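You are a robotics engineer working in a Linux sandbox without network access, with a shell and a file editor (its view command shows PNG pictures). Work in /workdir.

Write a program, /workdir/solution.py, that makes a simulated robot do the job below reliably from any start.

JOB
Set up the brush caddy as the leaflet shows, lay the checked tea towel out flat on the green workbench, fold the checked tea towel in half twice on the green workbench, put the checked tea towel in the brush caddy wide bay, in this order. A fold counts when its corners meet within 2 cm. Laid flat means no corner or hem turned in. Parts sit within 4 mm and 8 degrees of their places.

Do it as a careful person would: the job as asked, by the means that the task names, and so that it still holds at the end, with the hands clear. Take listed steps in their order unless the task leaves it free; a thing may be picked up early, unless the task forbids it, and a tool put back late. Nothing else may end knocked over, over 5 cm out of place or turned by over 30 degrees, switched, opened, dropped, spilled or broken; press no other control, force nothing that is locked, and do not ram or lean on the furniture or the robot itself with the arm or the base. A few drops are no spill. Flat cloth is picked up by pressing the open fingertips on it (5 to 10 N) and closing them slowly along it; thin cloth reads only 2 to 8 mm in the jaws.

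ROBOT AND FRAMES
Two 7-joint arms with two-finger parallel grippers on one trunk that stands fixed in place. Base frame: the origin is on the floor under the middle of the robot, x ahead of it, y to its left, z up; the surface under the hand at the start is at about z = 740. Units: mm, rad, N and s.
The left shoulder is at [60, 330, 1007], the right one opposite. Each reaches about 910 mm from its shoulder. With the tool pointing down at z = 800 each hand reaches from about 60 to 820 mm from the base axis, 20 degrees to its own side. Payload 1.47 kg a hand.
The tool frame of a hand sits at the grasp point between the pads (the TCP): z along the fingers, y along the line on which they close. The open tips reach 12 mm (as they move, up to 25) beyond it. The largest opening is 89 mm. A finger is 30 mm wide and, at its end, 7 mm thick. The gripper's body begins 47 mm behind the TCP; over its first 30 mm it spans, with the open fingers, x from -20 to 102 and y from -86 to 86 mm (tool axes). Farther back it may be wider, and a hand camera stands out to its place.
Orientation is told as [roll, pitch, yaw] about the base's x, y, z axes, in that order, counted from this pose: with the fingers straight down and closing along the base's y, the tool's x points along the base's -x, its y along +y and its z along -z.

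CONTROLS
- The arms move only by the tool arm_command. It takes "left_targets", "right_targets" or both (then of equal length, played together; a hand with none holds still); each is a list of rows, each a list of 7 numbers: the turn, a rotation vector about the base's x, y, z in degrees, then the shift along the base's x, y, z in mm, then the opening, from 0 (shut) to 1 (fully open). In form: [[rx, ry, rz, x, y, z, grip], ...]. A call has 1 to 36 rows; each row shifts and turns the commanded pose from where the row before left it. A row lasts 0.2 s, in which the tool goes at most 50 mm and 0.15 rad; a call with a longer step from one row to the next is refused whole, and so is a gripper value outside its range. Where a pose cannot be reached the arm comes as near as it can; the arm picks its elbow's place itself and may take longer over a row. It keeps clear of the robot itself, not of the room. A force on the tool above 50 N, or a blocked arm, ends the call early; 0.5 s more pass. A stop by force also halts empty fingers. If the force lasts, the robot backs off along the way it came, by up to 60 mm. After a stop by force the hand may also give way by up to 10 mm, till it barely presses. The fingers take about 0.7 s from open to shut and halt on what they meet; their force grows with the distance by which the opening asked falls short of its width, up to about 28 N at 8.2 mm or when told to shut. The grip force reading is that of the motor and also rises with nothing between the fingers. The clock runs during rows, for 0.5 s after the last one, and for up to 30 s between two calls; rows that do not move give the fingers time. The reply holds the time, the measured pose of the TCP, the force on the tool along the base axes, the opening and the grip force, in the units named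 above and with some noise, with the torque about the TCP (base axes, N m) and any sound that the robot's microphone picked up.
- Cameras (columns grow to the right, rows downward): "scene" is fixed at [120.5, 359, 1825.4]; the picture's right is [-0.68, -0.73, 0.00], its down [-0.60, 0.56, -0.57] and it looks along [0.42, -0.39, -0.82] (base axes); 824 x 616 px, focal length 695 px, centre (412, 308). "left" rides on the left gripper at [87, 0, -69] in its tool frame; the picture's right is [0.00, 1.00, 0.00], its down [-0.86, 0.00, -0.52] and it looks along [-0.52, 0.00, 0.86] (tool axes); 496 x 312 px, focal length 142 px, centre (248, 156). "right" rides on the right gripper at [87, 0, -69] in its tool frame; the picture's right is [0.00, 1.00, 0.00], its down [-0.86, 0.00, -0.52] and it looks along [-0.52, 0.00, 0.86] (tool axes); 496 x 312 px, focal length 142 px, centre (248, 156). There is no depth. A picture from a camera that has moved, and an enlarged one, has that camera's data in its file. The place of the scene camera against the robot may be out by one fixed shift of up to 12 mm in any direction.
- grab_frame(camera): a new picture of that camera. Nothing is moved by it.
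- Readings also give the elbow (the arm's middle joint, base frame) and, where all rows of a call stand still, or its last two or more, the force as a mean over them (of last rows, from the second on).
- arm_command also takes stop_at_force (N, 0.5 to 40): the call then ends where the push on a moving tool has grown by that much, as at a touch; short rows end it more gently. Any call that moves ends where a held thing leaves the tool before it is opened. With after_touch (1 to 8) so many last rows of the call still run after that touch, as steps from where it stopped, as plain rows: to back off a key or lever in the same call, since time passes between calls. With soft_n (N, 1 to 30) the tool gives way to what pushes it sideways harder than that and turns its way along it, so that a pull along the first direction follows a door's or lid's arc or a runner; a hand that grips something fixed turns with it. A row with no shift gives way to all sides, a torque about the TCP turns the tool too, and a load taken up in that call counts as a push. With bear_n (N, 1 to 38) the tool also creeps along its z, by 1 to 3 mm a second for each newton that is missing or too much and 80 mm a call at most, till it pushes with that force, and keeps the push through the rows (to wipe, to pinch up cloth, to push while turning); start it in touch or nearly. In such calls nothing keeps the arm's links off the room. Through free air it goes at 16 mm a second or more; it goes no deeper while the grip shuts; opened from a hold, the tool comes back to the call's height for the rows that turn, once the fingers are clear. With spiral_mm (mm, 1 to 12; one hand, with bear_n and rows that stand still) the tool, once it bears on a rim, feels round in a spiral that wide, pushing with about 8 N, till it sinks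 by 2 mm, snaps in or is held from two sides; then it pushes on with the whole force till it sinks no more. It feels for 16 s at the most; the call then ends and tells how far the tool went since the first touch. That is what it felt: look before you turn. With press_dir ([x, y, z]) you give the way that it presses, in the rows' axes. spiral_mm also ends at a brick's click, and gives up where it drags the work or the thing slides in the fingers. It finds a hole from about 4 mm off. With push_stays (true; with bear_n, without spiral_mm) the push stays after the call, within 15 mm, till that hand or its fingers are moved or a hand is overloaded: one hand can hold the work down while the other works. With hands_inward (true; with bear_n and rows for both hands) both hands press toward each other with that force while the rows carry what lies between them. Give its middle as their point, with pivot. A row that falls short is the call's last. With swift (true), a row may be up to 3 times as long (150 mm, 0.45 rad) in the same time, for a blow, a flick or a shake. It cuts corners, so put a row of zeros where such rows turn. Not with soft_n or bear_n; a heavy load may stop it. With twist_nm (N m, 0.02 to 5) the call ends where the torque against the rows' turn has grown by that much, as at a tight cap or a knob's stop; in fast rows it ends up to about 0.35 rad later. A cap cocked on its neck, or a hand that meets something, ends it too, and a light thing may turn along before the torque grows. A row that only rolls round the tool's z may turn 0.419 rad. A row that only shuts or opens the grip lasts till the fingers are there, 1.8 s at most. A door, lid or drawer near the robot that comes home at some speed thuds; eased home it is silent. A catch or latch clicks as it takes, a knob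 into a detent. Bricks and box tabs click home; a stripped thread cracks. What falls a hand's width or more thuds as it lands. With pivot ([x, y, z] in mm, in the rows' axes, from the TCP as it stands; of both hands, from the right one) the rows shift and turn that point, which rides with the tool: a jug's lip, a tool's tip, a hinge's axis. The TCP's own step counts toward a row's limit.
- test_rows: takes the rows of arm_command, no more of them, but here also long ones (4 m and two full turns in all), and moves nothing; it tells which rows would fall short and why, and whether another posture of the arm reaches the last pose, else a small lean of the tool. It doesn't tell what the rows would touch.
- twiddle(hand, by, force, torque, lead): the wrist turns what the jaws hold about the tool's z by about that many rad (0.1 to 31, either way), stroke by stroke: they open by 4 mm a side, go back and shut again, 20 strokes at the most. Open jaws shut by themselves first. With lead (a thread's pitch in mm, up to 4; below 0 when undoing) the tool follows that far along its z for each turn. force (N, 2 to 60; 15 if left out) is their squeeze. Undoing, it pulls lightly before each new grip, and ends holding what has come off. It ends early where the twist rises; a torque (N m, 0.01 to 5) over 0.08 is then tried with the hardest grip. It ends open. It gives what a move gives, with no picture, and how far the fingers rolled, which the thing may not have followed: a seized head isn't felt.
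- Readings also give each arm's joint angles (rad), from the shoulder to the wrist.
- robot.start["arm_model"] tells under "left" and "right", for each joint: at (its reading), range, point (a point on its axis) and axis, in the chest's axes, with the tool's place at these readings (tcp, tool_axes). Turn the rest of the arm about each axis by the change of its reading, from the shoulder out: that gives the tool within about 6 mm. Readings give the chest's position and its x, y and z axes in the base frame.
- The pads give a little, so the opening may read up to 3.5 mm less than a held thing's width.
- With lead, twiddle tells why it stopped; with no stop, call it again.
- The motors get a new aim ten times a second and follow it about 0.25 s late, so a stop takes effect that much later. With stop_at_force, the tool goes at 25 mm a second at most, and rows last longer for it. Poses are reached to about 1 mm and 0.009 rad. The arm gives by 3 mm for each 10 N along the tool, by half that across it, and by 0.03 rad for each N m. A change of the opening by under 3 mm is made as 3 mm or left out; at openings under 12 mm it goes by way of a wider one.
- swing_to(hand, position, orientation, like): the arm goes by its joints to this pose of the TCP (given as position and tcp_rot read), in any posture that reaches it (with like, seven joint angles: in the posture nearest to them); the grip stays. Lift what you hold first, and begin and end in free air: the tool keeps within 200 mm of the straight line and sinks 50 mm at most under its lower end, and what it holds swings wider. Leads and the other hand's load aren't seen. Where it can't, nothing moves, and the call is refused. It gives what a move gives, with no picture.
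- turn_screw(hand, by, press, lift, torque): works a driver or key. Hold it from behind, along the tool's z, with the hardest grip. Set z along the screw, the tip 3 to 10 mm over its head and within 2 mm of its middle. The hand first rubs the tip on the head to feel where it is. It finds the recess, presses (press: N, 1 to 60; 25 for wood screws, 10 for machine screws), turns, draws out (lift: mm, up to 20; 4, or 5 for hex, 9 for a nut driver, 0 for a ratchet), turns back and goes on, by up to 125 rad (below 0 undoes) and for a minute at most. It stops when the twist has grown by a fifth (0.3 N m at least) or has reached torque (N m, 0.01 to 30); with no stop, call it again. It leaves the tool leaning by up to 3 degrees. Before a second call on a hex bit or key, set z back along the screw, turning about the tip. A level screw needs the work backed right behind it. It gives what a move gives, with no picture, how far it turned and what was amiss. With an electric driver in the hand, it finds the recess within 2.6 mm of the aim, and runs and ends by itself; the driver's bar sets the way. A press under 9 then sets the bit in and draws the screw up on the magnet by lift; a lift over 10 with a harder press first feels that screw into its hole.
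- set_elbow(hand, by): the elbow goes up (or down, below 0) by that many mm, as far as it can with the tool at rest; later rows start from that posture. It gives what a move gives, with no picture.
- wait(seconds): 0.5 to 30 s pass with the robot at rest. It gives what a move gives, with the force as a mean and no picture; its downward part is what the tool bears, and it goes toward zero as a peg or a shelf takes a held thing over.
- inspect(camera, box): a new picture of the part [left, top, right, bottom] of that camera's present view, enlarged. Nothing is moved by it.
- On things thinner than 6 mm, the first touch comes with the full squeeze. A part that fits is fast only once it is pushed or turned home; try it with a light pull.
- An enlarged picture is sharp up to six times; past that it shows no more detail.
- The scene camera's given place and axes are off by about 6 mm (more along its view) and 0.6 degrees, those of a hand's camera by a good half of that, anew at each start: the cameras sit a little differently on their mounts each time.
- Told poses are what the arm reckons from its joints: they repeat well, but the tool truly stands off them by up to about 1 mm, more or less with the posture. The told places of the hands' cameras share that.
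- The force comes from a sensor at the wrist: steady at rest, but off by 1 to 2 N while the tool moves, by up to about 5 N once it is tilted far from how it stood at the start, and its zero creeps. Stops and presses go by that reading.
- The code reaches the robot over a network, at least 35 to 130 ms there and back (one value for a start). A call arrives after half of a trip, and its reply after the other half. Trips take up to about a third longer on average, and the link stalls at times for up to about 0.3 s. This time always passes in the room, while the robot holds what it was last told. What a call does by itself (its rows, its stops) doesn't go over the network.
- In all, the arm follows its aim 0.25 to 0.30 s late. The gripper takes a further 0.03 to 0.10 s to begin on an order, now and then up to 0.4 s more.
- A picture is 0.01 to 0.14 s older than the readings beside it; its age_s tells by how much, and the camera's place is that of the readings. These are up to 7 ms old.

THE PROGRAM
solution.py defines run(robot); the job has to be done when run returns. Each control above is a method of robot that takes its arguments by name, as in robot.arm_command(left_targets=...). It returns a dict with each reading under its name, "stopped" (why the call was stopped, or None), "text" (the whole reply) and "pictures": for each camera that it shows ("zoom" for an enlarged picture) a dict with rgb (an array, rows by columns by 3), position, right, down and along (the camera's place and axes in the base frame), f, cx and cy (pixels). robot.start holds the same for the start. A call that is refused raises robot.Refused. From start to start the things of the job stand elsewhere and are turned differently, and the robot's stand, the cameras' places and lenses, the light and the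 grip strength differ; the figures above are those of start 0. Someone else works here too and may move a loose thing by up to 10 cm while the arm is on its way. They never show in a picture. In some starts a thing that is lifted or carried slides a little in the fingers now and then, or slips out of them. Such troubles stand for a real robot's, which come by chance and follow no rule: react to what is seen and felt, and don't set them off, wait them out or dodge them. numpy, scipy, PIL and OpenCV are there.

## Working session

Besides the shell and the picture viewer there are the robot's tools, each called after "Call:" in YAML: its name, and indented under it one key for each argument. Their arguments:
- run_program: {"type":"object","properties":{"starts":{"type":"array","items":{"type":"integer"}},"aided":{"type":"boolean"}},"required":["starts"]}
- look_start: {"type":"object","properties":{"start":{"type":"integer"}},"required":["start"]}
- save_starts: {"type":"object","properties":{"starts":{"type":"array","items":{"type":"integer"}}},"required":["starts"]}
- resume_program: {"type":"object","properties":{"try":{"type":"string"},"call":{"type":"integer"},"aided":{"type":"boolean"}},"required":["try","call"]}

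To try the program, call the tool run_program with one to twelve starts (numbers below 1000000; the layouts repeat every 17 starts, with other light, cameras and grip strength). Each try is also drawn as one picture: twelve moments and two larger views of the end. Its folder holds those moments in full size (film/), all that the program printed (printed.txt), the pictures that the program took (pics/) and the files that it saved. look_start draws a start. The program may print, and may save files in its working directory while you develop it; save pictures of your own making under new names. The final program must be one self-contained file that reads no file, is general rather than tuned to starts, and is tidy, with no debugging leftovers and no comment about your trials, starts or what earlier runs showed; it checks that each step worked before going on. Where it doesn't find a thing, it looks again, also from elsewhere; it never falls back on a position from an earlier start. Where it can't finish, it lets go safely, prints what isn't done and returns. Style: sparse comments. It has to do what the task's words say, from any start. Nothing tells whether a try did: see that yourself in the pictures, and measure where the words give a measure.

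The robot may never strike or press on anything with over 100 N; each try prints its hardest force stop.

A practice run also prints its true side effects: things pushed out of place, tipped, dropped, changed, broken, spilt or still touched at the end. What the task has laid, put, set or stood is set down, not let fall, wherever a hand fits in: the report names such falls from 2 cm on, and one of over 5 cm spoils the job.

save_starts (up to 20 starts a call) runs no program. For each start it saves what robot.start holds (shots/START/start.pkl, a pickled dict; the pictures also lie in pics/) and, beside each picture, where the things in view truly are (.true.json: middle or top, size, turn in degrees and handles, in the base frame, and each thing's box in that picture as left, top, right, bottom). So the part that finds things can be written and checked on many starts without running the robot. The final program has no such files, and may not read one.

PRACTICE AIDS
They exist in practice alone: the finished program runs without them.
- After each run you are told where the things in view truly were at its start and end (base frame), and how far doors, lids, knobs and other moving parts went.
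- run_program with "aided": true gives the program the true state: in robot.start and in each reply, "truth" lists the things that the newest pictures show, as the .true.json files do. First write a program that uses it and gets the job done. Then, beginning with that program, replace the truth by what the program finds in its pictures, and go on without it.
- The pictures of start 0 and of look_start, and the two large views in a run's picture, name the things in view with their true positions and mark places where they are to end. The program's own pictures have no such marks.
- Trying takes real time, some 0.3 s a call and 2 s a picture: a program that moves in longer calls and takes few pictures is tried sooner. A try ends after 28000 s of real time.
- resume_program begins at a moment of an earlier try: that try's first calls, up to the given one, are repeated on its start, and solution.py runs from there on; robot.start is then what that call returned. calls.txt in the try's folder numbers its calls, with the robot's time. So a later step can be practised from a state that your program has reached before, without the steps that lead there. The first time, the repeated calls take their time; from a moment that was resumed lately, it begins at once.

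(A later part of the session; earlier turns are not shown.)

```bash
cd /workdir; cat src/60_towel_seen.py src/70_towel.py
```

```text
# ---------------------------------------------------------------- seeing the towel

class Plan:
    """Pictures laid out on a level plane at 1 mm a pixel; rows run along -x and columns along -y."""

    def __init__(self, views, low, high, z):
        self.origin = np.array(high, float)
        rows, cols = np.ceil(self.origin - low).astype(int)
        self.xy = self.origin - np.stack(np.mgrid[:rows, :cols], -1)
        points = np.concatenate([self.xy, np.full((rows, cols, 1), z)], -1)
        total, weight = np.zeros((rows, cols, 3), np.float32), np.zeros((rows, cols), np.float32)
        for view in views:
            uv = view.project(points).astype(np.float32)
            border = np.minimum(uv, np.float32([view.width - 1, view.height - 1]) - uv).min(-1)
            w = np.clip(border / 10, 0, 1)
            total += w[..., None] * cv2.remap(view.rgb, uv[..., 0], uv[..., 1], cv2.INTER_LINEAR)
            weight += w
        self.seen = weight > 0.05
        self.rgb = total / np.maximum(weight, 1e-3)[..., None]

    def sample(self, image, xy):
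        index = self.origin - np.asarray(xy, float)
        return ndimage.map_coordinates(image, [index[..., 0], index[..., 1]], order=1, mode="nearest")


def disc(radius):
    return cv2.getStructuringElement(cv2.MORPH_ELLIPSE, (2 * radius + 1,) * 2)


def fit_line(points):
    centre = points.mean(0)
    _, s, vt = np.linalg.svd(points - centre, full_matrices=False)
    along = vt[0] * np.sign(vt[0] @ (points[-1] - points[0]))
    return centre, along, s[1] / np.sqrt(len(points))


def crossing(p, u, q, v):
    return p + u * np.linalg.solve(np.array([u, -v]).T, q - p)[0]


class Corner:
    def __init__(self, tip, hems, score):
        self.tip, self.hems, self.score = tip, hems, score
        self.inward = unit(hems[0] + hems[1])


class Cloth:
    """The towel as seen from above: its outline and the corners that lie free."""

    def __init__(self, plan, allowed):
        self.plan = plan
        green, self.blue = chroma(cv2.GaussianBlur(plan.rgb, (0, 0), 0.8))
        allowed = allowed & plan.seen
        bench = allowed & (green > 0.6 * np.percentile(green[allowed], 70))
        level, cast = np.median(green[bench]), np.median(self.blue[bench])
        self.grey = np.log(cv2.GaussianBlur(plan.rgb[..., 0], (0, 0), 0.8) + 6)
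        checks = self.blue - ndimage.median_filter(self.blue[::4, ::4], 9).repeat(4, 0).repeat(4, 1)[
            :green.shape[0], :green.shape[1]] > 0.22
        mask = allowed & (green < 0.42 * level) & (self.blue > cast - 0.75)
        mask = cv2.morphologyEx(np.uint8(mask), cv2.MORPH_OPEN, disc(2))
        labels, n = ndimage.label(cv2.morphologyEx(mask, cv2.MORPH_CLOSE, disc(2)))
        votes = np.bincount(labels[checks & (ndimage.binary_erosion(mask, iterations=3))], minlength=n + 1)
        votes[0] = 0
        self.found = votes.max() > 150
        if not self.found:
            return
        self.mask = ndimage.binary_fill_holes(labels == votes.argmax())
        self.area = float(self.mask.sum())
        self.centre = plan.xy[self.mask].mean(0)
        self.outline = self.trace()
        self.corners = self.find_corners()

    def trace(self):
        """The outline, anticlockwise, a point each millimetre."""
        contour = max(cv2.findContours(np.uint8(self.mask), cv2.RETR_EXTERNAL, cv2.CHAIN_APPROX_NONE)[0], key=len)
        points = ndimage.gaussian_filter1d(self.plan.origin - contour[:, 0, ::-1], 1.5, axis=0, mode="wrap")
        if cv2.contourArea(np.float32(points), True) < 0:
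            points = points[::-1]
        points = np.vstack([points, points[:1]])
        run = np.r_[0, np.cumsum(np.linalg.norm(np.diff(points, axis=0), axis=1))]
        steps = np.arange(0, run[-1], 1.0)
        return np.stack([np.interp(steps, run, points[:, 0]), np.interp(steps, run, points[:, 1])], 1)

    def weave(self, tip, hems, size=30):
        """How well the checks near a corner run along its two hems, from -1 to 1."""
        a, b = np.mgrid[3:size + 3, 3:size + 3]
        patch = self.plan.sample(self.grey, tip + a[..., None] * hems[0] + b[..., None] * hems[1])
        slope = np.gradient(patch, axis=0) + 1j * np.gradient(patch, axis=1)
        return float(np.real(slope ** 4 / (np.abs(slope) ** 2 + 1e-9)).sum() / (np.abs(slope) ** 2).sum())

    def find_corners(self):
        line, n = self.outline, len(self.outline)
        before, after = line - np.roll(line, 12, 0), np.roll(line, -12, 0) - line
        bend = np.degrees(np.arctan2(before[:, 0] * after[:, 1] - before[:, 1] * after[:, 0], (before * after).sum(1)))
        corners = []
        for i in np.flatnonzero((bend > 50) & (bend == ndimage.maximum_filter1d(bend, 25, mode="wrap"))):
            (p, u, e0), (q, v, e1) = (fit_line(line[(i + s * np.arange(4, 30)) % n]) for s in (1, -1))
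            angle = np.degrees(np.arccos(u @ v))
            if not 45 < angle < 130:
                continue
            tip = crossing(p, u, q, v)
            score = self.weave(tip, (u, v)) - abs(angle - 90) / 70 - 0.2 * (e0 + e1) - max(0, norm(tip - line[i]) - 3) / 12
            corners.append(Corner(tip if norm(tip - line[i]) < 6 else line[i], (u, v), score))
        return sorted(corners, key=lambda c: -c.score)

    def corner_near(self, xy, within):
        near = [c for c in self.corners if norm(c.tip - xy) < within]
        return max(near, key=lambda c: c.score - norm(c.tip - xy) / (2 * within)) if near else None

    def point(self, way):
        """The tip that lies farthest that way, and the direction from it into the cloth."""
        tip = self.outline[np.argmax(self.outline @ way)]
        corner = self.corner_near(tip, 12)
        if corner and corner.score > -0.4:
            return corner.tip, corner.inward
        return tip, unit(self.plan.xy[self.mask & (np.linalg.norm(self.plan.xy - tip, axis=-1) < 45)].mean(0) - tip)

    def farthest_from(self, xy):
        return self.outline[np.argmax(np.linalg.norm(self.outline - xy, axis=1))]



# ---------------------------------------------------------------- handling the towel

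INSET = 25


class Towel:
    """Works in the free part of the bench, between the caddy and the right wall."""

    def __init__(self, rig, front, wall, caddy_end, back, top):
        self.rig, self.left, self.right = rig, rig.left, rig.right
        self.front, self.wall, self.side, self.back, self.top = front, wall, caddy_end, back, top
        self.home = np.array([max(front + 35, min(back - 330, 310)), min(caddy_end - 55, -300)])
        self.low = top + 26

    def look(self, xy=None, height=470, yaw=180):
        hand = self.right
        centre = self.home + [150, -220] if xy is None else xy
        R = tool(yaw, -13)
        p = at(centre, self.top + height) - R @ CAMERA
        if hand.p[2] < self.top + 160:
            hand.move(hand.pose(at(hand.p, self.top + 160), hand.yaw))
        hand.move((p, R), grip=FULL_OPENING)
        views = [hand.picture([u, v, u + 149, v + 94]) for u in (100, 247) for v in (0, 90)]
        plan = Plan(views, (self.front - 10, self.wall + 15), (min(self.home[0] + 440, self.back + 40), self.side + 10), self.top + 2)
        cloth = Cloth(plan, (np.abs(plan.xy[..., 0] - (self.front + self.back + 3) / 2) < (self.back - self.front - 3) / 2) & (plan.xy[..., 1] < self.side - 3))
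        note_cloth(cloth)  # DEV
        return cloth

    def pinch(self, hand, xy, yaw, inward):
        """Gathers a ridge of cloth between the fingertips, which stay level; after a miss, farther inward."""
        yaw = hand.allows(xy, yaw)
        for pitch in sorted(range(-45, 46, 3), key=abs):
            R = tool(yaw, pitch)
            if hand.reaches(at(xy, self.low - 6), R) and hand.reaches(at(xy, self.low + 100), R):
                break
        xy = xy + inward * min(abs(pitch), 7)
        above = at(xy, self.low + 100)
        hand.move((above, R), grip=46)
        if hand is self.right and not -0.1 < hand.q[2] < 0.8:
            hand.swing(above, R, 0.4)
        for deeper, opening in ((0, 46), (9, 56)):
            goal = at(xy + deeper * inward, self.low + 9)
            hand.move(goal, grip=opening)
            if norm(hand.p - goal) > 6 and hand.p[2] > self.low + 30:
                raise Failed("the towel is out of reach")
            hand.shift([0, 0, -22], stop_at_force=2.5)
            hand.play([hand.row()] * 2 + hand.grip_rows(0, 6) + [hand.row()], bear_n=7, press_dir=[0, 0, -1])
            log("PINCH", hand.side, xy, yaw, pitch, hand.opening, hand.p[2])  # DEV
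            if hand.opening > 0.5:
                return
            hand.play([hand.row(20 * UP)] + hand.grip_rows(56))
        raise Failed("the fingers missed the towel")

    def pinch_corner(self, hand, tip, inward):
        self.pinch(hand, tip + INSET * inward, heading(-inward), inward)

    def release(self, *hands, smooth=False):
        """Sets the pinches down; the opening fingers may smooth them out."""
        for hand in hands if smooth else ():
            hand.shift([0, 0, self.low - 8 - hand.p[2]], speed=20, stop_at_force=2.5)
            hand.play([hand.row()] + hand.grip_rows(46, 4) + [hand.row()], bear_n=3, press_dir=[0, 0, -1])
        self.rig.play({h: h.grip_rows(46, 1 if smooth else 3) + h.rows(h.p + 20 * UP, h.pose(h.p + 100 * UP, h.yaw))
                       for h in hands})

    def park_left(self):
        hand = self.left
        hand.move(hand.pose(at(hand.p + [40, 60, 0], max(hand.p[2], self.top + 250)), hand.yaw),
                  hand.pose([400, 20, self.top + 320], 110))

    def shake(self, hands, times=3, by=110):
        self.rig.play({h: [h.row([0, 0, by]), h.row([0, 0, -by])] * times + [h.row()] * 3 for h in hands}, swift=True)

    def stretch(self, span, x, z, yaws):
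        """Lifts what both hands hold and draws it taut along y; returns the span."""
        left, right, y = self.left, self.right, self.home[1]
        apart = unit(at(right.p - left.p, 0))
        lift = [(h.p + [0, 0, 110] + s * 12 * apart, h.yaw) for h, s in ((left, 1), (right, -1))]
        self.rig.together(lift, ((at((x, y), z), yaws[0]), (at((x, y - span + 40), z), yaws[1])))
        self.rig.play({left: left.rows(left.pose(left.p, yaws[0], 125)),
                       right: right.rows((right.p, right.pose(right.p - [0, 70, 0], yaws[1], 125)[1]))})
        if not right.shift([0, -110, 0], speed=20, stop_at_force=3):
            raise Failed("the towel slipped out")
        right.shift([0, 8, 0])
        log("SPAN", norm(left.p - right.p))  # DEV
        return norm(left.p - right.p)

    def lay_kite(self, corner):
        """Hangs the towel from one corner and lays it out with that corner where the left hand can take it."""
        hand = self.right
        self.pinch_corner(hand, corner.tip, corner.inward)
        way, end = direction(103), self.home - [0, 10]
        end[0] = np.clip(self.left.chain.shoulder[0] + np.sqrt(max(775 ** 2 - (330 - end[1]) ** 2, 0)), end[0] + 15, 390)
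        hand.move(at(hand.p, self.top + 200), hand.pose(at(end - 330 * way, self.top + 440), 105, 125))
        self.shake([hand])
        hand.move(hand.pose(at(end - 420 * way, self.top + 430), 105), hand.pose(at(end - 370 * way, self.top + 385), 105),
                  hand.pose(at(end - 30 * way, self.low + 25), 105), hand.pose(at(end, self.low + 4), 105), speed=40)
        self.release(hand, smooth=True)

    def lay_triangle(self, cloth):
        """Hangs the kite from its head and a hem near its tail, so that a side corner comes to lie free."""
        left, right = self.left, self.right
        tip, inward = cloth.point(direction(105))
        tail = cloth.farthest_from(tip)
        i = np.argmin(np.linalg.norm(cloth.outline - tail, axis=1))
        p, along, _ = fit_line(cloth.outline[(i + np.arange(60, 90)) % len(cloth.outline)])
        p = p + 16 * perp(along)
        log("KITE", tip, tail, norm(tail - tip), p)  # DEV
        self.pinch(right, p, heading(tip - p), perp(along))
        self.pinch(left, tip + INSET * inward, float(np.clip(heading(-inward) % 360, 95, 120)), inward)
        x, y = self.home
        span = self.stretch(360, x + 100, self.top + 300, (95, 90))
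        self.shake([left, right])
        note_air(self)  # DEV
        room = min(left.farthest(y, self.top + 110, 100) - x, 220)
        swing = np.degrees(np.arcsin((260 - room) / 250))
        stops = []
        for ahead, angle, heights in ((20, 0, (290, 290)), (20 + room / 2, swing * 0.6, (185, 170)), (room, swing, (100, 35))):
            a, flat = np.array([x + ahead, y]), np.sqrt(span ** 2 - (heights[0] - heights[1]) ** 2) - 4
            stops.append(((at(a, self.top + heights[0]), 92 + angle),
                          (at(a + flat * direction(angle - 90), self.top + heights[1]), 90 + angle)))
        self.rig.together(*stops, speed=40)
        self.release(right)

    def take_side_corner(self):
        a = self.left.p[:2]
        cloth = self.look(a + [-70, -250], 330, 215)
        tip, inward = cloth.point(unit(perp(cloth.farthest_from(a) - a)) * -1)
        if not 100 < norm(tip - a) < 320:
            raise Failed("no corner came free")
        self.pinch_corner(self.right, tip, inward)

    def take_near_corners(self, cloth):
        for hand, angle in ((self.right, 225), (self.left, 135)):
            self.pinch_corner(hand, *cloth.point(direction(angle)))

    def pair(self, span, ahead, height, yaw):
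        x, y = self.home
        return (at((x + ahead, y), self.top + height), 180 - yaw), (at((x + ahead, y - span), self.top + height), 180 + yaw)

    def hang(self):
        span = self.stretch(265, self.home[0] + 110, self.top + 335, (115, 245))
        self.shake([self.left, self.right])
        note_air(self)  # DEV
        return span

    def lay_toward(self, span):
        """Lays the hanging towel out with the held hem near the robot."""
        room = min(self.left.farthest(self.home[1], self.top + 315, 115), self.back - 35, self.home[0] + 300) - self.home[0]
        log("ROOM", room)  # DEV
        self.rig.together(self.pair(span, room, 320, 65), self.pair(span, 25, 55, 55), self.pair(span, 0, 32, 50), speed=40)
        self.release(self.right, self.left, smooth=True)
        self.park_left()

    def lay_away(self, span):
        """Lays it out with the free hem near the robot."""
        room = min(self.left.farthest(self.home[1], self.top + 35, 95), self.back - 70, self.home[0] + 290) - self.home[0]
        log("ROOM", room)  # DEV
        self.rig.together(self.pair(span, 0, 325, 70), self.pair(span, room - 10, 325 - room, 85),
                          self.pair(span, room, 35, 85), speed=40)
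        self.release(self.right, self.left)
        self.park_left()

    def fold_across(self, cloth):
        """Lifts the towel by the middles of its side hems and lays both halves down together."""
        far_left, near_left, near_right, far_right = (cloth.point(direction(a))[0] for a in (45, 135, 225, 315))
        middles = (far_left + near_left) / 2, (far_right + near_right) / 2
        across = unit(middles[1] - middles[0])
        self.pinch(self.right, middles[1] - 18 * across, heading(across), -across)
        self.pinch(self.left, middles[0] + 18 * across, heading(-across), across)
        span = self.stretch(norm(middles[1] - middles[0]) - 15, self.home[0] + 150, self.top + 200, (90, 270))
        note_air(self)  # DEV
        self.rig.together(self.pair(span, 165, 190, 90), self.pair(span, 15, 45, 90), self.pair(span, 0, 30, 90), speed=30)
        self.release(self.right, self.left)
        self.park_left()

    def fold_along(self, cloth):
        """Lifts the strip by its middle and lays both halves down together."""
        hand = self.right
        centre, size, angle = cv2.minAreaRect(np.float32(cloth.outline))
        centre, along = np.array(centre), direction(angle + 90 * (size[1] > size[0]))
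        along *= np.sign(along[1])
        self.pinch(hand, centre, heading(perp(along)), np.zeros(2))
        hand.move(at(centre, self.top + 120), at(centre - 60 * along, self.top + 205), speed=25)
        self.rig.wait(1)
        note_air(self)  # DEV
        hand.move(at(centre + 90 * along, self.top + 50), at(centre + 110 * along, self.top + 32), speed=30)
        self.release(hand)

    def let_go(self):
        for hand in (self.right, self.left):
            if hand.grip == 0 and hand.p[2] > self.low + 30:
                hand.move(hand.pose(at(hand.p, self.low + 15), hand.yaw))
        self.release(*[h for h in (self.right, self.left) if h.p[2] < self.low + 100 or h.grip == 0] or [self.right])
        self.park_left()
```

```bash
cd /workdir; cat exp/c2.py exp/t10.py exp/f0.py exp/f1.py exp/a1.py; cat r.sh tops.py build.py devlib.py
```

```text
def which(robot):
    import os
    return int(os.getcwd().split('start')[-1])
def site(rig):
    import json,glob
    T={}
    for f in glob.glob('/workdir/shots/%d/pics/*.true.json'%(which(0)%17)):
        for t in json.load(open(f))['things']: T[t['name']]=t
    t=T['green workbench']['top']; c=T['brush caddy']
    L=json.load(open('/workdir/exp/leaf.json')).get(str(which(0)%17)); back=t[0]-395+420
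    if L:
        a=np.radians(L[2]); back=L[0]-97-abs(210*np.cos(a))*(1 if L[2]>-90 else -1)*0+(-210*np.cos(a) if L[2]>-90 else 210*np.cos(a)*0.3)
    log('BACK',back)
    return Towel(rig,t[0]-395,t[1]-595,c['centre'][1]-160,back,740)
def run(robot):
    rig=Rig(robot); T=site(rig)
    T.park_left()
    for n in range(2):
      try:
        cl=T.look()
        good=[c for c in cl.corners if c.score>-0.4] or cl.corners[:1]
        T.lay_kite(min(good,key=lambda c:c.tip[1]))
        T.lay_triangle(T.look())
        T.take_side_corner()
        T.lay_away(T.hang())
        T.take_near_corners(T.look())
        T.lay_toward(T.hang())
        T.fold_across(T.look())
        T.fold_along(T.look())
        T.look()
        return
      except Failed as e:
        log("Error",e); T.let_go()
        if rig.reply['clock']>110: return
def gather(T, hand, xy, yaw, opening=46, force=7, steps=6, pitch=0):
    R = tool(yaw, pitch)
    hand.move((at(xy, T.low + 100), R), grip=opening)
    hand.move(at(xy, T.low + 9))
    hand.shift([0, 0, -32], stop_at_force=2.5)
    hand.play([hand.row()] * 2 + hand.grip_rows(0, steps) + [hand.row()], bear_n=force, press_dir=[0, 0, -1])
    log("PINCH", hand.side, xy, yaw, opening, force, "->", hand.opening, hand.p[2])
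def side(T, name):
    v = T.rig.picture("scene", [430, 190, 700, 392]); cv2.imwrite("top%02d.png" % (SHOTS[0] + 1), np.uint8(v.rgb[..., ::-1])); SHOTS[0] += 1
    true_towel()
def rect(cloth):
    centre, size, angle = cv2.minAreaRect(np.float32(cloth.outline))
    centre, along = np.array(centre), direction(angle + 90 * (size[1] > size[0]))
    along *= np.sign(along[1])
    return centre, along, max(size), min(size)
def arc(a, b, low, yaw, p0, p1, height=0.85, n=8):
    L = norm(b - a) / 2
    return [(at(a + (b - a) * (1 - np.cos(t)) / 2, low + height * L * np.sin(t)), tool(yaw, p0 + (p1 - p0) * t / np.pi)) for t in np.linspace(0, np.pi, n + 1)[1:]]
def drag(T, hand, xy, by, force, yaw=180, opening=0, speed=8):
    xy=np.array(xy,float)
    hand.move((at(xy, T.low + 45), tool(yaw)), grip=opening)
    hand.move(at(xy, T.low + 16))
    hand.shift([0, 0, -32], stop_at_force=2)
    n=int(np.ceil(norm(by)/speed))
    hand.play([hand.row()] * 2 + [hand.row(at(by,0)/n)]*n + [hand.row()], bear_n=force, press_dir=[0, 0, -1])
    log("DRAG", xy, by, force, hand.p, hand.force)
    hand.shift([0,0,45])
    T.rig.picture(hand.side); true_towel()
def slide(T, hand, xy, yaw, to, yaw2, force=5, opening=80):
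    hand.move(hand.pose(at(hand.p,max(hand.p[2],T.low+100)),hand.yaw))
    hand.travel(at(xy, T.low + 100), tool(yaw)); hand.move(at(xy,T.low+20),grip=opening)
    hand.shift([0, 0, -45], stop_at_force=2)
    hand.play([hand.row()] * 2 + hand.rows((at(to,hand.p[2]),tool(yaw2)),speed=15,spin=5) + [hand.row()], bear_n=force, press_dir=[0, 0, -1])
    log("SLID", hand.p, hand.yaw, hand.force)
    hand.shift([0,0,80])
def closeup(T, c):
    hand=T.right; R=tool(180,-13); eye=at(c,T.top+260)
    hand.move(hand.pose(at(hand.p,T.top+200),hand.yaw)); hand.travel(eye-R@CAMERA,R)
    v=T.rig.picture("right",[168,60,328,170]); SHOTS[0]+=1; cv2.imwrite("top%02d.png"%SHOTS[0],np.uint8(v.rgb[...,::-1])); true_towel()
def snap(T,cam,box):
    v=T.rig.picture(cam,box); SHOTS[0]+=1; cv2.imwrite("top%02d.png"%SHOTS[0],np.uint8(v.rgb[...,::-1])); true_towel()
def profile(T, c, yaw=180, box=[148,20,348,146]):
    """low side view; camera looks along -direction(yaw)"""
    hand=T.right; R=tool(yaw,-50); 
    d=direction(yaw+180)
    R=tool(yaw,-45); eye=at(np.array(c)+direction(yaw)*170,T.top+75)
    R=tool(yaw+180,40); 
    R=tool(yaw+180,0); eye=at(np.array(c)+direction(yaw)*190,T.top+110)
    hand.move(hand.pose(at(hand.p,T.top+200),hand.yaw)); hand.travel(eye-R@CAMERA+100*UP,R); hand.move(eye-R@CAMERA)
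    snap(T,'right',box)
def lowview(T,c,yaw):
    hand=T.right; R=tool(yaw,-60)   # tips point back, camera on top
    hand.move(hand.pose(at(hand.p,T.top+200),hand.yaw))
    R=tool(yaw+180,-60); p=at(np.array(c)-direction(yaw)*175,T.top+45)
    hand.travel(p+130*UP,R); hand.move(p,grip=88)
    snap(T,'right',[148,0,348,126])
def scoop(T, hand, edge, inward, depth, yaw, force=12, n=12, tilt=3):
    edge=np.array(edge,float); inward=np.array(inward,float); o=depth+6
    R=turn(at(perp(inward),0),-tilt)@tool(yaw)
    c=edge+inward*(o/2-6)
    hand.move(hand.pose(at(hand.p,max(hand.p[2],T.low+100)),hand.yaw))
    hand.travel(at(c, T.low + 100), R); hand.move(at(c,T.low+20),grip=o)
    hand.shift([0, 0, -45], stop_at_force=2.5)
    rows=[hand.row()]*2
    for g in np.linspace(o,14,n+1)[1:]:
        hand.grip=g; rows.append(hand.row(at(inward*(o-14)/2/n,0)))
    rows+=hand.grip_rows(0,1)+[hand.row()]*2
    hand.play(rows, bear_n=force, press_dir=[0, 0, -1])
    log('SCOOP',hand.opening,hand.p)
def run(robot):
    rig=Rig(robot); T=site(rig); hand=rig.right
    hand.grip=88
    cl=T.look(); near=np.percentile(cl.outline[:,0],8); log(near,cl.centre)
    scoop(T,hand,[near,cl.centre[1]],[1,0],70,270)
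    snap(T,'right',[110,60,386,234])
    c=hand.p[:2]
    hand.move(at(c,T.top+160),at(c+[120,-60],T.top+160), speed=25)
    rig.wait(3); log('held',hand.opening)
    side(T,'')
    hand.move(at(c+[110,-60],T.top+110),at(c+[10,-60],T.top+50),at(c+[-10,-60],T.top+38), speed=20)
    hand.shift([0,0,-30],stop_at_force=2.5)
    rows=[hand.row()]
    for g in np.linspace(14,80,9)[1:]:
        hand.grip=g; rows.append(hand.row([-4.2,0,0]))
    hand.play(rows + [hand.row()], bear_n=4, press_dir=[0, 0, -1])
    hand.shift([0,0,100])
    hand.grip=88
    closeup(T,c+[-10,-60])
TRIES=4
def run(robot):
    rig=Rig(robot); S=Scene(rig); A=Assembly(S)
    try: print("LEFT", A.run())
    except Exception as e:
        import traceback
        print("FAILED",repr(e)); log("FAILED",repr(e)); log(traceback.format_exc())
    rig.picture('scene')
#!/bin/bash
# r.sh [height] [per row] : log and top views of the newest run
d=$(ls -d /workdir/runs/* | tail -1); n=$(basename $d | cut -d_ -f1)
for x in /workdir/runs/${n}_*; do echo "== $(basename $x)"; grep -v '^   \.' $x/log.txt | cut -c1-170; done
python3 /workdir/tops.py $n ${1:-300} ${2:-4}
import sys,glob,cv2,numpy as np
"""tops.py run [first last] : one row of top views per start"""
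rows=[]; H=int(sys.argv[2]) if len(sys.argv)>2 else 170; N=int(sys.argv[3]) if len(sys.argv)>3 else 7
for d in sorted(glob.glob('/workdir/runs/'+sys.argv[1]+'*')):
    ims=[]
    for f in sorted(glob.glob(d+'/top*.png')):
        im=cv2.imread(f); s=min(H/im.shape[0],H*1.35/im.shape[1]); im=cv2.resize(im,None,fx=s,fy=s,interpolation=cv2.INTER_AREA)
        c=np.zeros((H,int(H*1.35)+2,3),np.uint8); c[:im.shape[0],:im.shape[1]]=im; ims.append(c)
    if not ims: continue
    cv2.putText(ims[0],d.split('start')[-1],(2,16),0,.6,(255,255,255),2)
    for i in range(0,len(ims),N):
        r=ims[i:i+N]; rows.append(np.hstack(r+[ims[0]*0]*(N-len(r))))
cv2.imwrite('/workdir/tmp/m.png',np.vstack(rows))
import sys,glob
dev='--final' not in sys.argv
extra=[a for a in sys.argv[1:] if not a.startswith('--')]
text=''.join(open(f).read() for f in sorted(glob.glob('/workdir/src/*.py'))+extra)
if not dev: text=''.join(l for l in text.splitlines(True) if not l.rstrip().endswith('# DEV'))
compile(text,'solution.py','exec')
open('/workdir/solution.py','w').write(text.rstrip()+'\n')
print(len(text.splitlines()),'lines')
import pickle,glob,os
def views(d):
    out=[]
    with open(d+'/views.pkl','rb') as f:
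        while True:
            try: out.append(pickle.load(f))
            except EOFError: break
    files=sorted(glob.glob(d+'/pics/*.png'))
    files=[f for f in files if not os.path.basename(f).startswith('000_')]
    if len(files)==len(out):
        for v,f in zip(out,files): v['file']=f
    return out
import numpy as np,cv2
def source(*names):
    g={}
    for f in sorted(glob.glob('/workdir/src/*.py')):
        if '01_dev' in f: continue
        exec(compile(open(f).read(),f,'exec'),g)
    g['log']=lambda *a:None
    return g
def load(g,v,mount=None):
    d=dict(v['data']); d['rgb']=cv2.imread(v['file'])[...,::-1]
    if mount is None and v.get('mount') is not None:
        mount=g['Lens'](); mount.error=v['mount'].copy()
    return g['View'](d,mount)
def things(n):
    import json
    T={}
    for f in glob.glob(f'/workdir/shots/{n%17}/pics/*.true.json'):
        for t in json.load(open(f))['things']: T[t['name']]=t
    return T
def survey_dirs():
    return sorted(glob.glob('/workdir/runs/02[45]_*'))
def truth(d):
    import json
    return json.load(open(d+'/truth.json'))
def draw(view,contours,im=None,col=(0,255,0),s=1):
    if im is None: im=cv2.resize(view.rgb[...,::-1],None,fx=s,fy=s,interpolation=cv2.INTER_CUBIC).copy()
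    for p in view.project(contours[0]): cv2.circle(im,tuple(int(round(a)) for a in (p+0.5)*s-0.5),1,col,-1)
    return im
```

```bash
cd /workdir; cat src/45_scene.py src/55_assembly.py
```

```text
# ---------------------------------------------------------------- the scene

class Scene:
    """Where the things are, as last seen."""
    LOW, HIGH = (170, -680), (900, 380)

    def __init__(self, rig):
        self.rig = rig
        self.caddy = self.board = self.leaflet = self.heap = None
        self.front = self.left_edge = None
        self.loose, self.doubted = [], []
        self.calibrated = set()
        self.surveys = 0

    def park(self, hand):
        p = hand.chain.shoulder + [300, np.sign(hand.chain.shoulder[1]) * 110, 90]
        if norm(hand.p - p) > 20:
            hand.move(hand.leaning(at(hand.p, max(hand.p[2], CRUISE)), hand.R, hand.p))
            hand.travel(p, tool(hand.bearing(p) + 180))

    def use(self, hand):
        self.park(self.rig.left if hand is self.rig.right else self.rig.right)
        return hand

    def wide_views(self):
        """Pictures of the bench from several places, a little different each time."""
        left, right = self.rig.left, self.rig.right
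        jog = at(35 * direction(137 * self.surveys), 0) * (self.surveys > 0)
        self.surveys += 1
        views = {left: [], right: []}
        TRUTH["tag"] = "wide"  # DEV
        for hand, eye, R in ((left, (520, 130, 470), tool(180, -15)), (right, (470, -330, 470), tool(180, -13)),
                             (right, (520, -330, 470), tool(180, -42)), (right, (290, -70, 400), tool(-20, 10))):
            self.use(hand).travel(*hand.leaning(*eye_at(eye + BENCH * UP + jog, R), eye + BENCH * UP))
            views[hand] += panorama(hand) if R[2, 2] < -0.9 else [hand.picture([100, 0, 396, 186])]
        TRUTH["tag"] = ""  # DEV
        for hand in views:
            hand.lens.cast = bench_cast(views[hand])
        return views

    def find(self, kind, space, least):
        fits = [(score, *thing.fitted(space.views)) for score, thing in kind.candidates(space, 3) if score > least]
        if not fits:
            return None
        score, thing, share = max(fits, key=lambda fit: fit[0] * (fit[2] + 0.1))
        log("FIND", kind.__name__, score, share, thing.xy, thing.yaw)  # DEV
        return thing

    def survey(self):
        """Finds everything but the small parts; returns what it saw."""
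        views = self.wide_views()
        every = sum(views.values(), [])
        self.caddy = self.find(Caddy, Space(every, self.LOW, self.HIGH), 0.2)
        if self.caddy is None:
            raise Failed("the caddy is not to be seen")
        for hand in (self.rig.right, self.rig.left):
            if hand not in self.calibrated:
                self.caddy = calibrate(self.use(hand), self.caddy, views[hand])
                self.calibrated.add(hand)
        space = self.on_bench(Space(every, self.LOW, self.HIGH))
        self.caddy = self.caddy.fitted(every, 2.0, 1.0, 0.3)[0] if self.surveys > 1 else self.caddy
        self.board = self.find(Board, space.within(~self.caddy.covers(space.xy, 30)), 0.12) or self.board
        behind = (self.board or self.caddy).xy[0] + 50
        self.leaflet = self.find(Leaflet, Space(every, (behind, -800), (1000, 330)), 0.3) or self.leaflet
        plan = Plan(views[self.rig.right][:4], (220, -750), (730, 50), BENCH + 10)
        self.heap = Cloth(plan, ~np.any([thing.covers(plan.xy, 12) for thing in self.furniture()], 0))
        return space

    def on_bench(self, space):
        """Finds the bench's front and left edges; returns the space over it."""
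        labels, _ = ndimage.label(ndimage.binary_opening(space.level(BENCH)[COLOURS.index("bench")] > 0.5, iterations=4))
        x, y = space.xy[labels == 1 + np.bincount(labels[labels > 0] - 1, minlength=1).argmax()].T
        self.front, self.left_edge = np.percentile(x, 0.3) + 1, np.percentile(y, 99.7) - 3
        log("BENCH", self.front, self.left_edge)  # DEV
        return space.within((space.xy[..., 0] > self.front) & (space.xy[..., 1] < self.left_edge))

    def furniture(self):
        return [thing for thing in (self.caddy, self.board, self.leaflet) if thing]

    def floor(self, point):
        for thing in (self.caddy, self.board):
            if thing and thing.covers(point):
                return BENCH + thing.SOLID[0][4]
        return BENCH

    def settled(self, rod):
        """The rod set level on what is under it, if it is nearly so."""
        axis = UP if rod.upright else at(rod.axis, 0)
        level = rod.placed(rod.centre + (self.floor(rod.centre) - rod.floor) * UP, axis)
        return level if norm(level.centre - rod.centre) < 8 and norm(level.axis - rod.axis) < 0.15 else rod

    def is_doubted(self, part):
        return any(norm(centre - part.centre) < 8 for centre in self.doubted)

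    def find_parts(self, space, kind, count, taken):
        """The likeliest parts of a kind that are not where other things are."""
        if kind is HANDLE:
            handle = self.find(Handle, space, 0.1)
            if handle:
                handle.rise = self.floor(handle.centre) - BENCH
            return [handle.fitted(space.views, 2.0)[0]] if handle else []
        hidden = (35 if kind.length > 100 else 0, 0)
        fits = [rod.fitted(space.views, hidden=hidden if rod.upright else (0, 0)) for rod in kind.candidates(space, count + 2)]
        found = []
        for rod, sure in sorted(fits, key=lambda fit: self.is_doubted(fit[0]) - fit[1]):
            printed = self.leaflet and self.leaflet.covers(rod.centre, -5)
            others = np.array([b for other in found + taken for b in other.blocks()]).reshape(-1, 9)
            if sure > 0.15 and not printed and clearance(np.linspace(rod.foot, rod.head, 9), others) > 0:
                found.append(self.settled(rod))
                log("PART", kind.name, sure, rod.centre, rod.axis * 100, true_miss(found[-1]))  # DEV
        return found[:count]

    def blocks(self, things):
        """The obstacles that the furniture, the towel and the given things make."""
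        blocks = [b for thing in self.furniture() + things for b in thing.blocks()]
        if self.heap.found:
            inside = ndimage.distance_transform_edt(self.heap.mask)[::12, ::12]
            for xy, depth in zip(self.heap.plan.xy[::12, ::12][inside > 4], inside[inside > 4]):
                if all(clearance(at(xy, BENCH)[None], np.array(rod.blocks())) > 8 for rod in self.loose if not rod.upright):
                    blocks.append(block(xy, (0, 0), BENCH + min(depth, 35), radius=4))
        return np.array(blocks)


# ---------------------------------------------------------------- setting up the caddy

TRIES = 10
# The leaflet's steps: a part, the place of its foot in the caddy and how deep it goes in.
STEPS = ([(tube, (Caddy.PEGS, v, Caddy.FLOOR), 14) for tube, v in zip(TUBES, Caddy.ROW)]
         + [(brush, (Caddy.PEGS, v, Caddy.PEG_TOP), 61) for brush, v in zip(BRUSHES, Caddy.ROW)]
         + [(STICK, (Caddy.HOLES, v, Caddy.FLOOR), 20) for v in Caddy.ROW]
         + [(HANDLE, (Caddy.SLOT, 0, Caddy.FLOOR), 33)])


def shift_between(old, new):
    """The level motion (p, R) that takes a thing to where it is seen now."""
    swing = new.yaw - old.yaw if isinstance(old, Flat) else 0 if old.upright else heading(new.axis) - heading(old.axis)
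    R = turn(UP, swing)
    a, b = (thing.point([0, 0, 0]) if isinstance(thing, Flat) else thing.head if thing.upright else thing.centre
            for thing in (old, new))
    return at(b - R @ a, 0), R


def shifted(pose, motion):
    return motion[0] + motion[1] @ pose[0], motion[1] @ pose[1]


class Assembly:
    def __init__(self, scene):
        self.scene, self.hands = scene, list(scene.rig.hands.values())
        self.done = []
        self.load = None

    def seat(self, step):
        return step[0].standing(self.scene.caddy, step[1])

    def parts(self, but=None):
        return [self.seat(step) for step in self.done if step is not but] + [part for part in self.scene.loose if part is not but]

    def blocks(self, but=None):
        return self.scene.blocks(self.parts(but))

    def clear_view(self, view, thing, but):
        """The view less the other parts that stand in front of a thing."""
        distance = norm((thing.centre - view.eye)[:2])
        return view.without([part.hull() for part in self.parts(but) if 8 < norm((part.centre - thing.centre)[:2])
                             and norm((part.centre - view.eye)[:2]) < distance + 10])

    def take_stock(self):
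        scene = self.scene
        space = scene.survey()
        kinds = [step[0] for step in STEPS if step not in self.done]
        scene.loose = []
        for kind in dict.fromkeys(kinds):
            scene.loose += scene.find_parts(space, kind, kinds.count(kind), self.parts())
        return len(scene.loose) == len(kinds)

    def carry(self, hand, goal, blocks, load=np.zeros((0, 3))):
        """Up, across and down to a pose, as low as the things on the way allow."""
        points, best = np.vstack([gripper(hand.opening if len(load) else hand.grip), load]), None
        foot = load[np.argmin(load @ hand.R[2])] if len(load) else np.zeros(3)
        for z in np.arange(BENCH + 110, BENCH + 330, 20):
            tops = [(p, R) if p[2] >= z else hand.leaning(at(p, z), R, at(p, z) + R @ foot) for p, R in ((hand.p, hand.R), goal)]
            across = hand.path(*tops, speed=15, spin=5)[len(hand.path(tops[0], speed=15, spin=5)) - 1:]
            gap = clearance(posed(points, across), blocks[blocks[:, 7] > z - 190]).min()
            if best is None or gap > best[0] + 1:
                best = gap, tops
            if gap > 14:
                break
        log("CARRY", z, best[0])  # DEV
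        if norm(best[1][0][0] - hand.p) > 2:
            hand.move(best[1][0])
        hand.travel(*best[1][1])
        hand.move(goal, speed=30)

    def holds(self, hand, part):
        return part.width - 4.5 < hand.opening < part.width + 3

    def pick(self, move):
        """Grips a part where a close look shows it."""
        hand, part = self.scene.use(move.hand), move.part
        hand.grip = part.width + SPARE
        self.carry(hand, (move.pick[0] + HOVER * UP, move.pick[1]), self.blocks())
        TRUTH["tag"] = "pick"  # DEV
        view = self.clear_view(close_view(hand, part.hull()), part, part)
        if isinstance(part, Handle):
            seen, sure = part.fitted([view], 3.0, 1.0, 0.3)
        else:
            seen, sure = part.fitted([view], 7.0, 1.0, 0.3, (35 * (part.upright and part.length > 100), 0))
        log("PICK", part.name, sure, seen.centre - part.centre, seen.axis * 100, true_miss(seen))  # DEV
        note(kind="pick", part=part, seen=seen)  # DEV
        if sure < 0.2:
            if not self.scene.is_doubted(part):
                self.scene.doubted.append(part.centre)
                raise Failed(f"the {part.name} is no longer there")
            seen = part
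        p, R = shifted(move.pick, shift_between(part, seen))
        hand.move((p + 32 * UP, R))
        if hand.move(p, stop_at_force=4):
            hand.move(p + HOVER * UP)
            raise Failed(f"something is in the way of the {part.name}")
        hand.set_grip(max(part.width - 9, 0))
        if not self.holds(hand, part):
            self.let_go(hand, part)
            raise Failed(f"the fingers missed the {part.name}")
        self.load = move, (p, R)
        hand.move(p + HOVER * UP, speed=20)

    def let_go(self, hand, part):
        hand.set_grip(part.width + SPARE, 2)
        self.load = None
        hand.move(hand.p + HOVER * UP, speed=25)

    def put_back(self):
        move, (p, R) = self.load
        if self.holds(move.hand, move.part):
            self.carry(move.hand, (p + HOVER * UP, R), self.blocks(move.part), move.load())
            move.hand.move(p - 3 * UP, stop_at_force=3)
        self.let_go(move.hand, move.part)

    def pass_rim(self, hand, p):
        """Eases the handle past the rim; where an end lands on it, tries again a little toward the other end."""
        along, rim = at(direction(self.scene.caddy.yaw + 90), 0), p[2] + Caddy.RIM - Caddy.FLOOR
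        step = 0.0
        for attempt in range(1, 9):
            if not hand.move(at(hand.p, rim - 9), speed=1.5, stop_at_force=2.5):
                return
            on_jaws = hand.p[2] > rim + 7.5
            hand.shift(-0.8 * UP)
            pressed = hand.moment
            hand.shift(4 * UP)
            lever = np.cross(UP, pressed - hand.moment) @ along
            log("RIM", hand.p - p, pressed - hand.moment, lever)  # DEV
            if on_jaws:
                hand.shift(np.cross(UP, along) * 1.5 * attempt * (-1) ** attempt)
            else:
                step = -np.sign(lever) * (0.8 if lever * step > 0 else 1.4)
                hand.shift(step * along)

    def foot_error(self, hand, rod, view):
        """How far the foot of a held rod, whose height is known, has swung aside in the fingers."""
        points, tangents, signs = rod.contours(view, (0, 0), rod)
        pads, closing = hand.p + 14 * hand.R[:, 2], hand.R[:, 1]

        def moved(points, x):
            return pads + (points - pads) @ turn(closing, x[0]).T + x[1] * closing + x[2] * np.cross(closing, UP) + x[3] * UP

        fits = [refine([view], lambda x, _: (moved(points, x), tangents, signs), [tilt, 0, 0, 0], [4, 2, 1.5, 0.7], (4, 3, 1.8, 1.2))
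                for tilt in (0, -4, 4)]
        x, share = max(fits, key=lambda fit: fit[1] - 0.004 * abs(fit[0][0]))
        log("FOOT", x, share, moved(rod.foot, x) - rod.foot)  # DEV
        return at(moved(rod.foot, x) - rod.foot, 0) * (share > 0.5)

    def put(self, move, depth):
        hand, scene, held = move.hand, self.scene, move.part
        planned, slid = scene.caddy, 0.0
        self.carry(hand, (move.place[0] + (max(depth, 14) + SPARE + 4) * UP, move.place[1]), self.blocks(held), move.load())
        for attempt in range(5):
            if not self.holds(hand, held):
                raise Failed(f"the {held.name} slipped out")
            TRUTH["tag"] = "put"  # DEV
            now = move.carried().moved(-slid * UP, np.eye(3))
            view = close_view(hand, move.goal.hull() * [1, 1, 0] + (BENCH + 25) * UP, 65)
            caddy, share = scene.caddy.fitted([view.without([part.hull() for part in self.parts(held) + [now]])], 3.0, 0.6, 0.3)
            log("PUT", held.name, share, caddy.xy - scene.caddy.xy, caddy.yaw - scene.caddy.yaw, true_miss(now))  # DEV
            note(kind="put", caddy=caddy, before=scene.caddy, nominal=now)  # DEV
            if share < 0.3:
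                raise Failed("the caddy is no longer there")
            scene.caddy = caddy
            p, R = shifted(move.place, shift_between(planned, caddy))
            if attempt and isinstance(held, Rod):
                p -= self.foot_error(hand, now, view) + (0, 0, 2, -2, 0)[attempt] * np.cross(R[:, 1], UP)
            hand.move((at(p, min(hand.p[2], p[2] + depth + 10)), R))
            if isinstance(held, Handle):
                self.pass_rim(hand, p + slid * UP)
            if depth:
                hand.move(at(hand.p, p[2] + depth - 5), speed=2.5, stop_at_force=7) or hand.move(at(hand.p, p[2] - 6), stop_at_force=7)
            else:
                hand.move(p - 6 * UP, stop_at_force=3)
            log("SHORT", hand.p - p)  # DEV
            if depth and hand.p[2] - p[2] > 5:
                stuck = hand.p[2] - p[2] > depth - (13 if isinstance(held, Handle) else 2)
                if not stuck or attempt == 4:
                    hand.play([hand.row()] * 4, bear_n=10, press_dir=[0, 0, -1], **({"spiral_mm": 4} if stuck else {}))
                    log("PRESS", hand.p - p)  # DEV
            short = hand.p[2] - p[2]
            if short < (max(depth - 4, 10) if isinstance(held, Rod) else 12):
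                self.let_go(hand, held)
                return move.goal.moved(*shift_between(planned, caddy))
            slid = float(np.clip(short - depth, 0, 12))
            hand.move(at(hand.p, p[2] + depth + slid + 6))
        raise Failed(f"the {held.name} does not go in")

    def moves(self, part, step):
        """A way to its seat: straight there, or else by way of the bay, where it can be gripped anew."""
        caddy, blocks, seat, depth = self.scene.caddy, self.blocks(part), self.seat(step), step[2]
        direct = plan_move(self.hands, part, seat, depth, blocks)
        if direct or isinstance(part, Handle):
            return direct and (direct.cost, direct, depth)
        middle = caddy.point([Caddy.BAY, 0, Caddy.FLOOR])
        rests = [part.placed(middle + part.length / 2 * UP)]
        for yaw in (180, 270, 90, 225, 135) if not part.upright else ():
            axis = at(direction(caddy.yaw + yaw), 0)
            rests.append(part.placed(middle + part.radius * UP - (70 - part.length / 2) * axis, axis))
        for rest in rests:
            first = plan_move(self.hands, part, rest, 0, blocks)
            second = first and plan_move(self.hands, rest, seat, depth, blocks)
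            if second:
                return 10 + first.cost + second.cost, first, 0
        return None

    def seated(self, views, step):
        seat = self.seat(step)
        views = [self.clear_view(view, seat, step) for view in views]
        if isinstance(seat, Handle):
            seen, sure = seat.fitted(views, 2.0, 1.0, 4.0)
        else:
            seen, sure = seat.fitted(views, 3.0, 4.0, 4.0, (step[2] * (not seat.bore), 0))
        log("CHECK", seat.name, sure, seen.centre - seat.centre, seen.axis * 100, true_miss(seat))  # DEV
        note(kind="check", seat=seat, seen=seen)  # DEV
        return sure > 0.2 and norm(seen.centre - seat.centre) < 7 and abs(seen.centre[2] - seat.centre[2]) < 4

    def look_over(self, steps):
        """Keeps as done those of the steps whose parts are seen in their seats."""
        scene, views = self.scene, []
        hand, target = scene.use(scene.rig.right), scene.caddy.point([85, 0, 70])
        TRUTH["tag"] = "over"  # DEV
        for ahead in (-60, 90):
            look_down(hand, target + at(direction(scene.caddy.yaw) * ahead, 0), 300, hand.bearing(target) + 180)
            views.append(close_view(hand, scene.caddy.point(grid([30, 155], [-100, 100], [8, 120])), 10))
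        self.done = steps
        scene.caddy = scene.caddy.fitted([view.without([part.hull() for part in self.parts()]) for view in views], 4.0, 1.5, 0.5)[0]
        self.done = [step for step in steps if self.seated(views, step)]

    def do(self, step):
        scene = self.scene
        for _ in range(3):
            ways = [way for way in (self.moves(part, step) for part in scene.loose if part.name == step[0].name) if way]
            if not ways:
                raise Failed(f"no {step[0].name} is in sight and in reach")
            _, move, depth = min(ways, key=lambda way: way[0])
            log("MOVE", step[0].name, move.hand.side, move.cost, depth)  # DEV
            self.pick(move)
            rest = self.put(move, depth)
            scene.loose.remove(move.part)
            if depth:
                self.done.append(step)
                TRUTH["tag"] = "check"  # DEV
                if not self.seated([close_view(move.hand, self.seat(step).hull())], step):
                    self.look_over(self.done)
                if step not in self.done:
                    raise Failed(f"the {step[0].name} does not sit right")
                return
            scene.loose.append(rest)
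        raise Failed(f"the {step[0].name} cannot be brought to its place")

    def run(self):
        """Returns the names of the parts that are not in place."""
        tried = []
        for attempt in range(TRIES):
            try:
                if self.load:
                    self.put_back()
                if not self.take_stock():
                    if tried:
                        self.look_over(tried)
                    if not self.take_stock() and attempt < TRIES - 3:
                        raise Failed("not all parts are in sight")
                for step in STEPS:
                    if step not in self.done:
                        tried += [step] * (step not in tried)
                        self.do(step)
                self.look_over(self.done)
                if len(self.done) == len(STEPS):
                    break
            except Failed as trouble:
                log("TROUBLE", trouble)  # DEV
                print(f"Looking again: {trouble}.")
        return [step[0].name for step in STEPS if step not in self.done]
```

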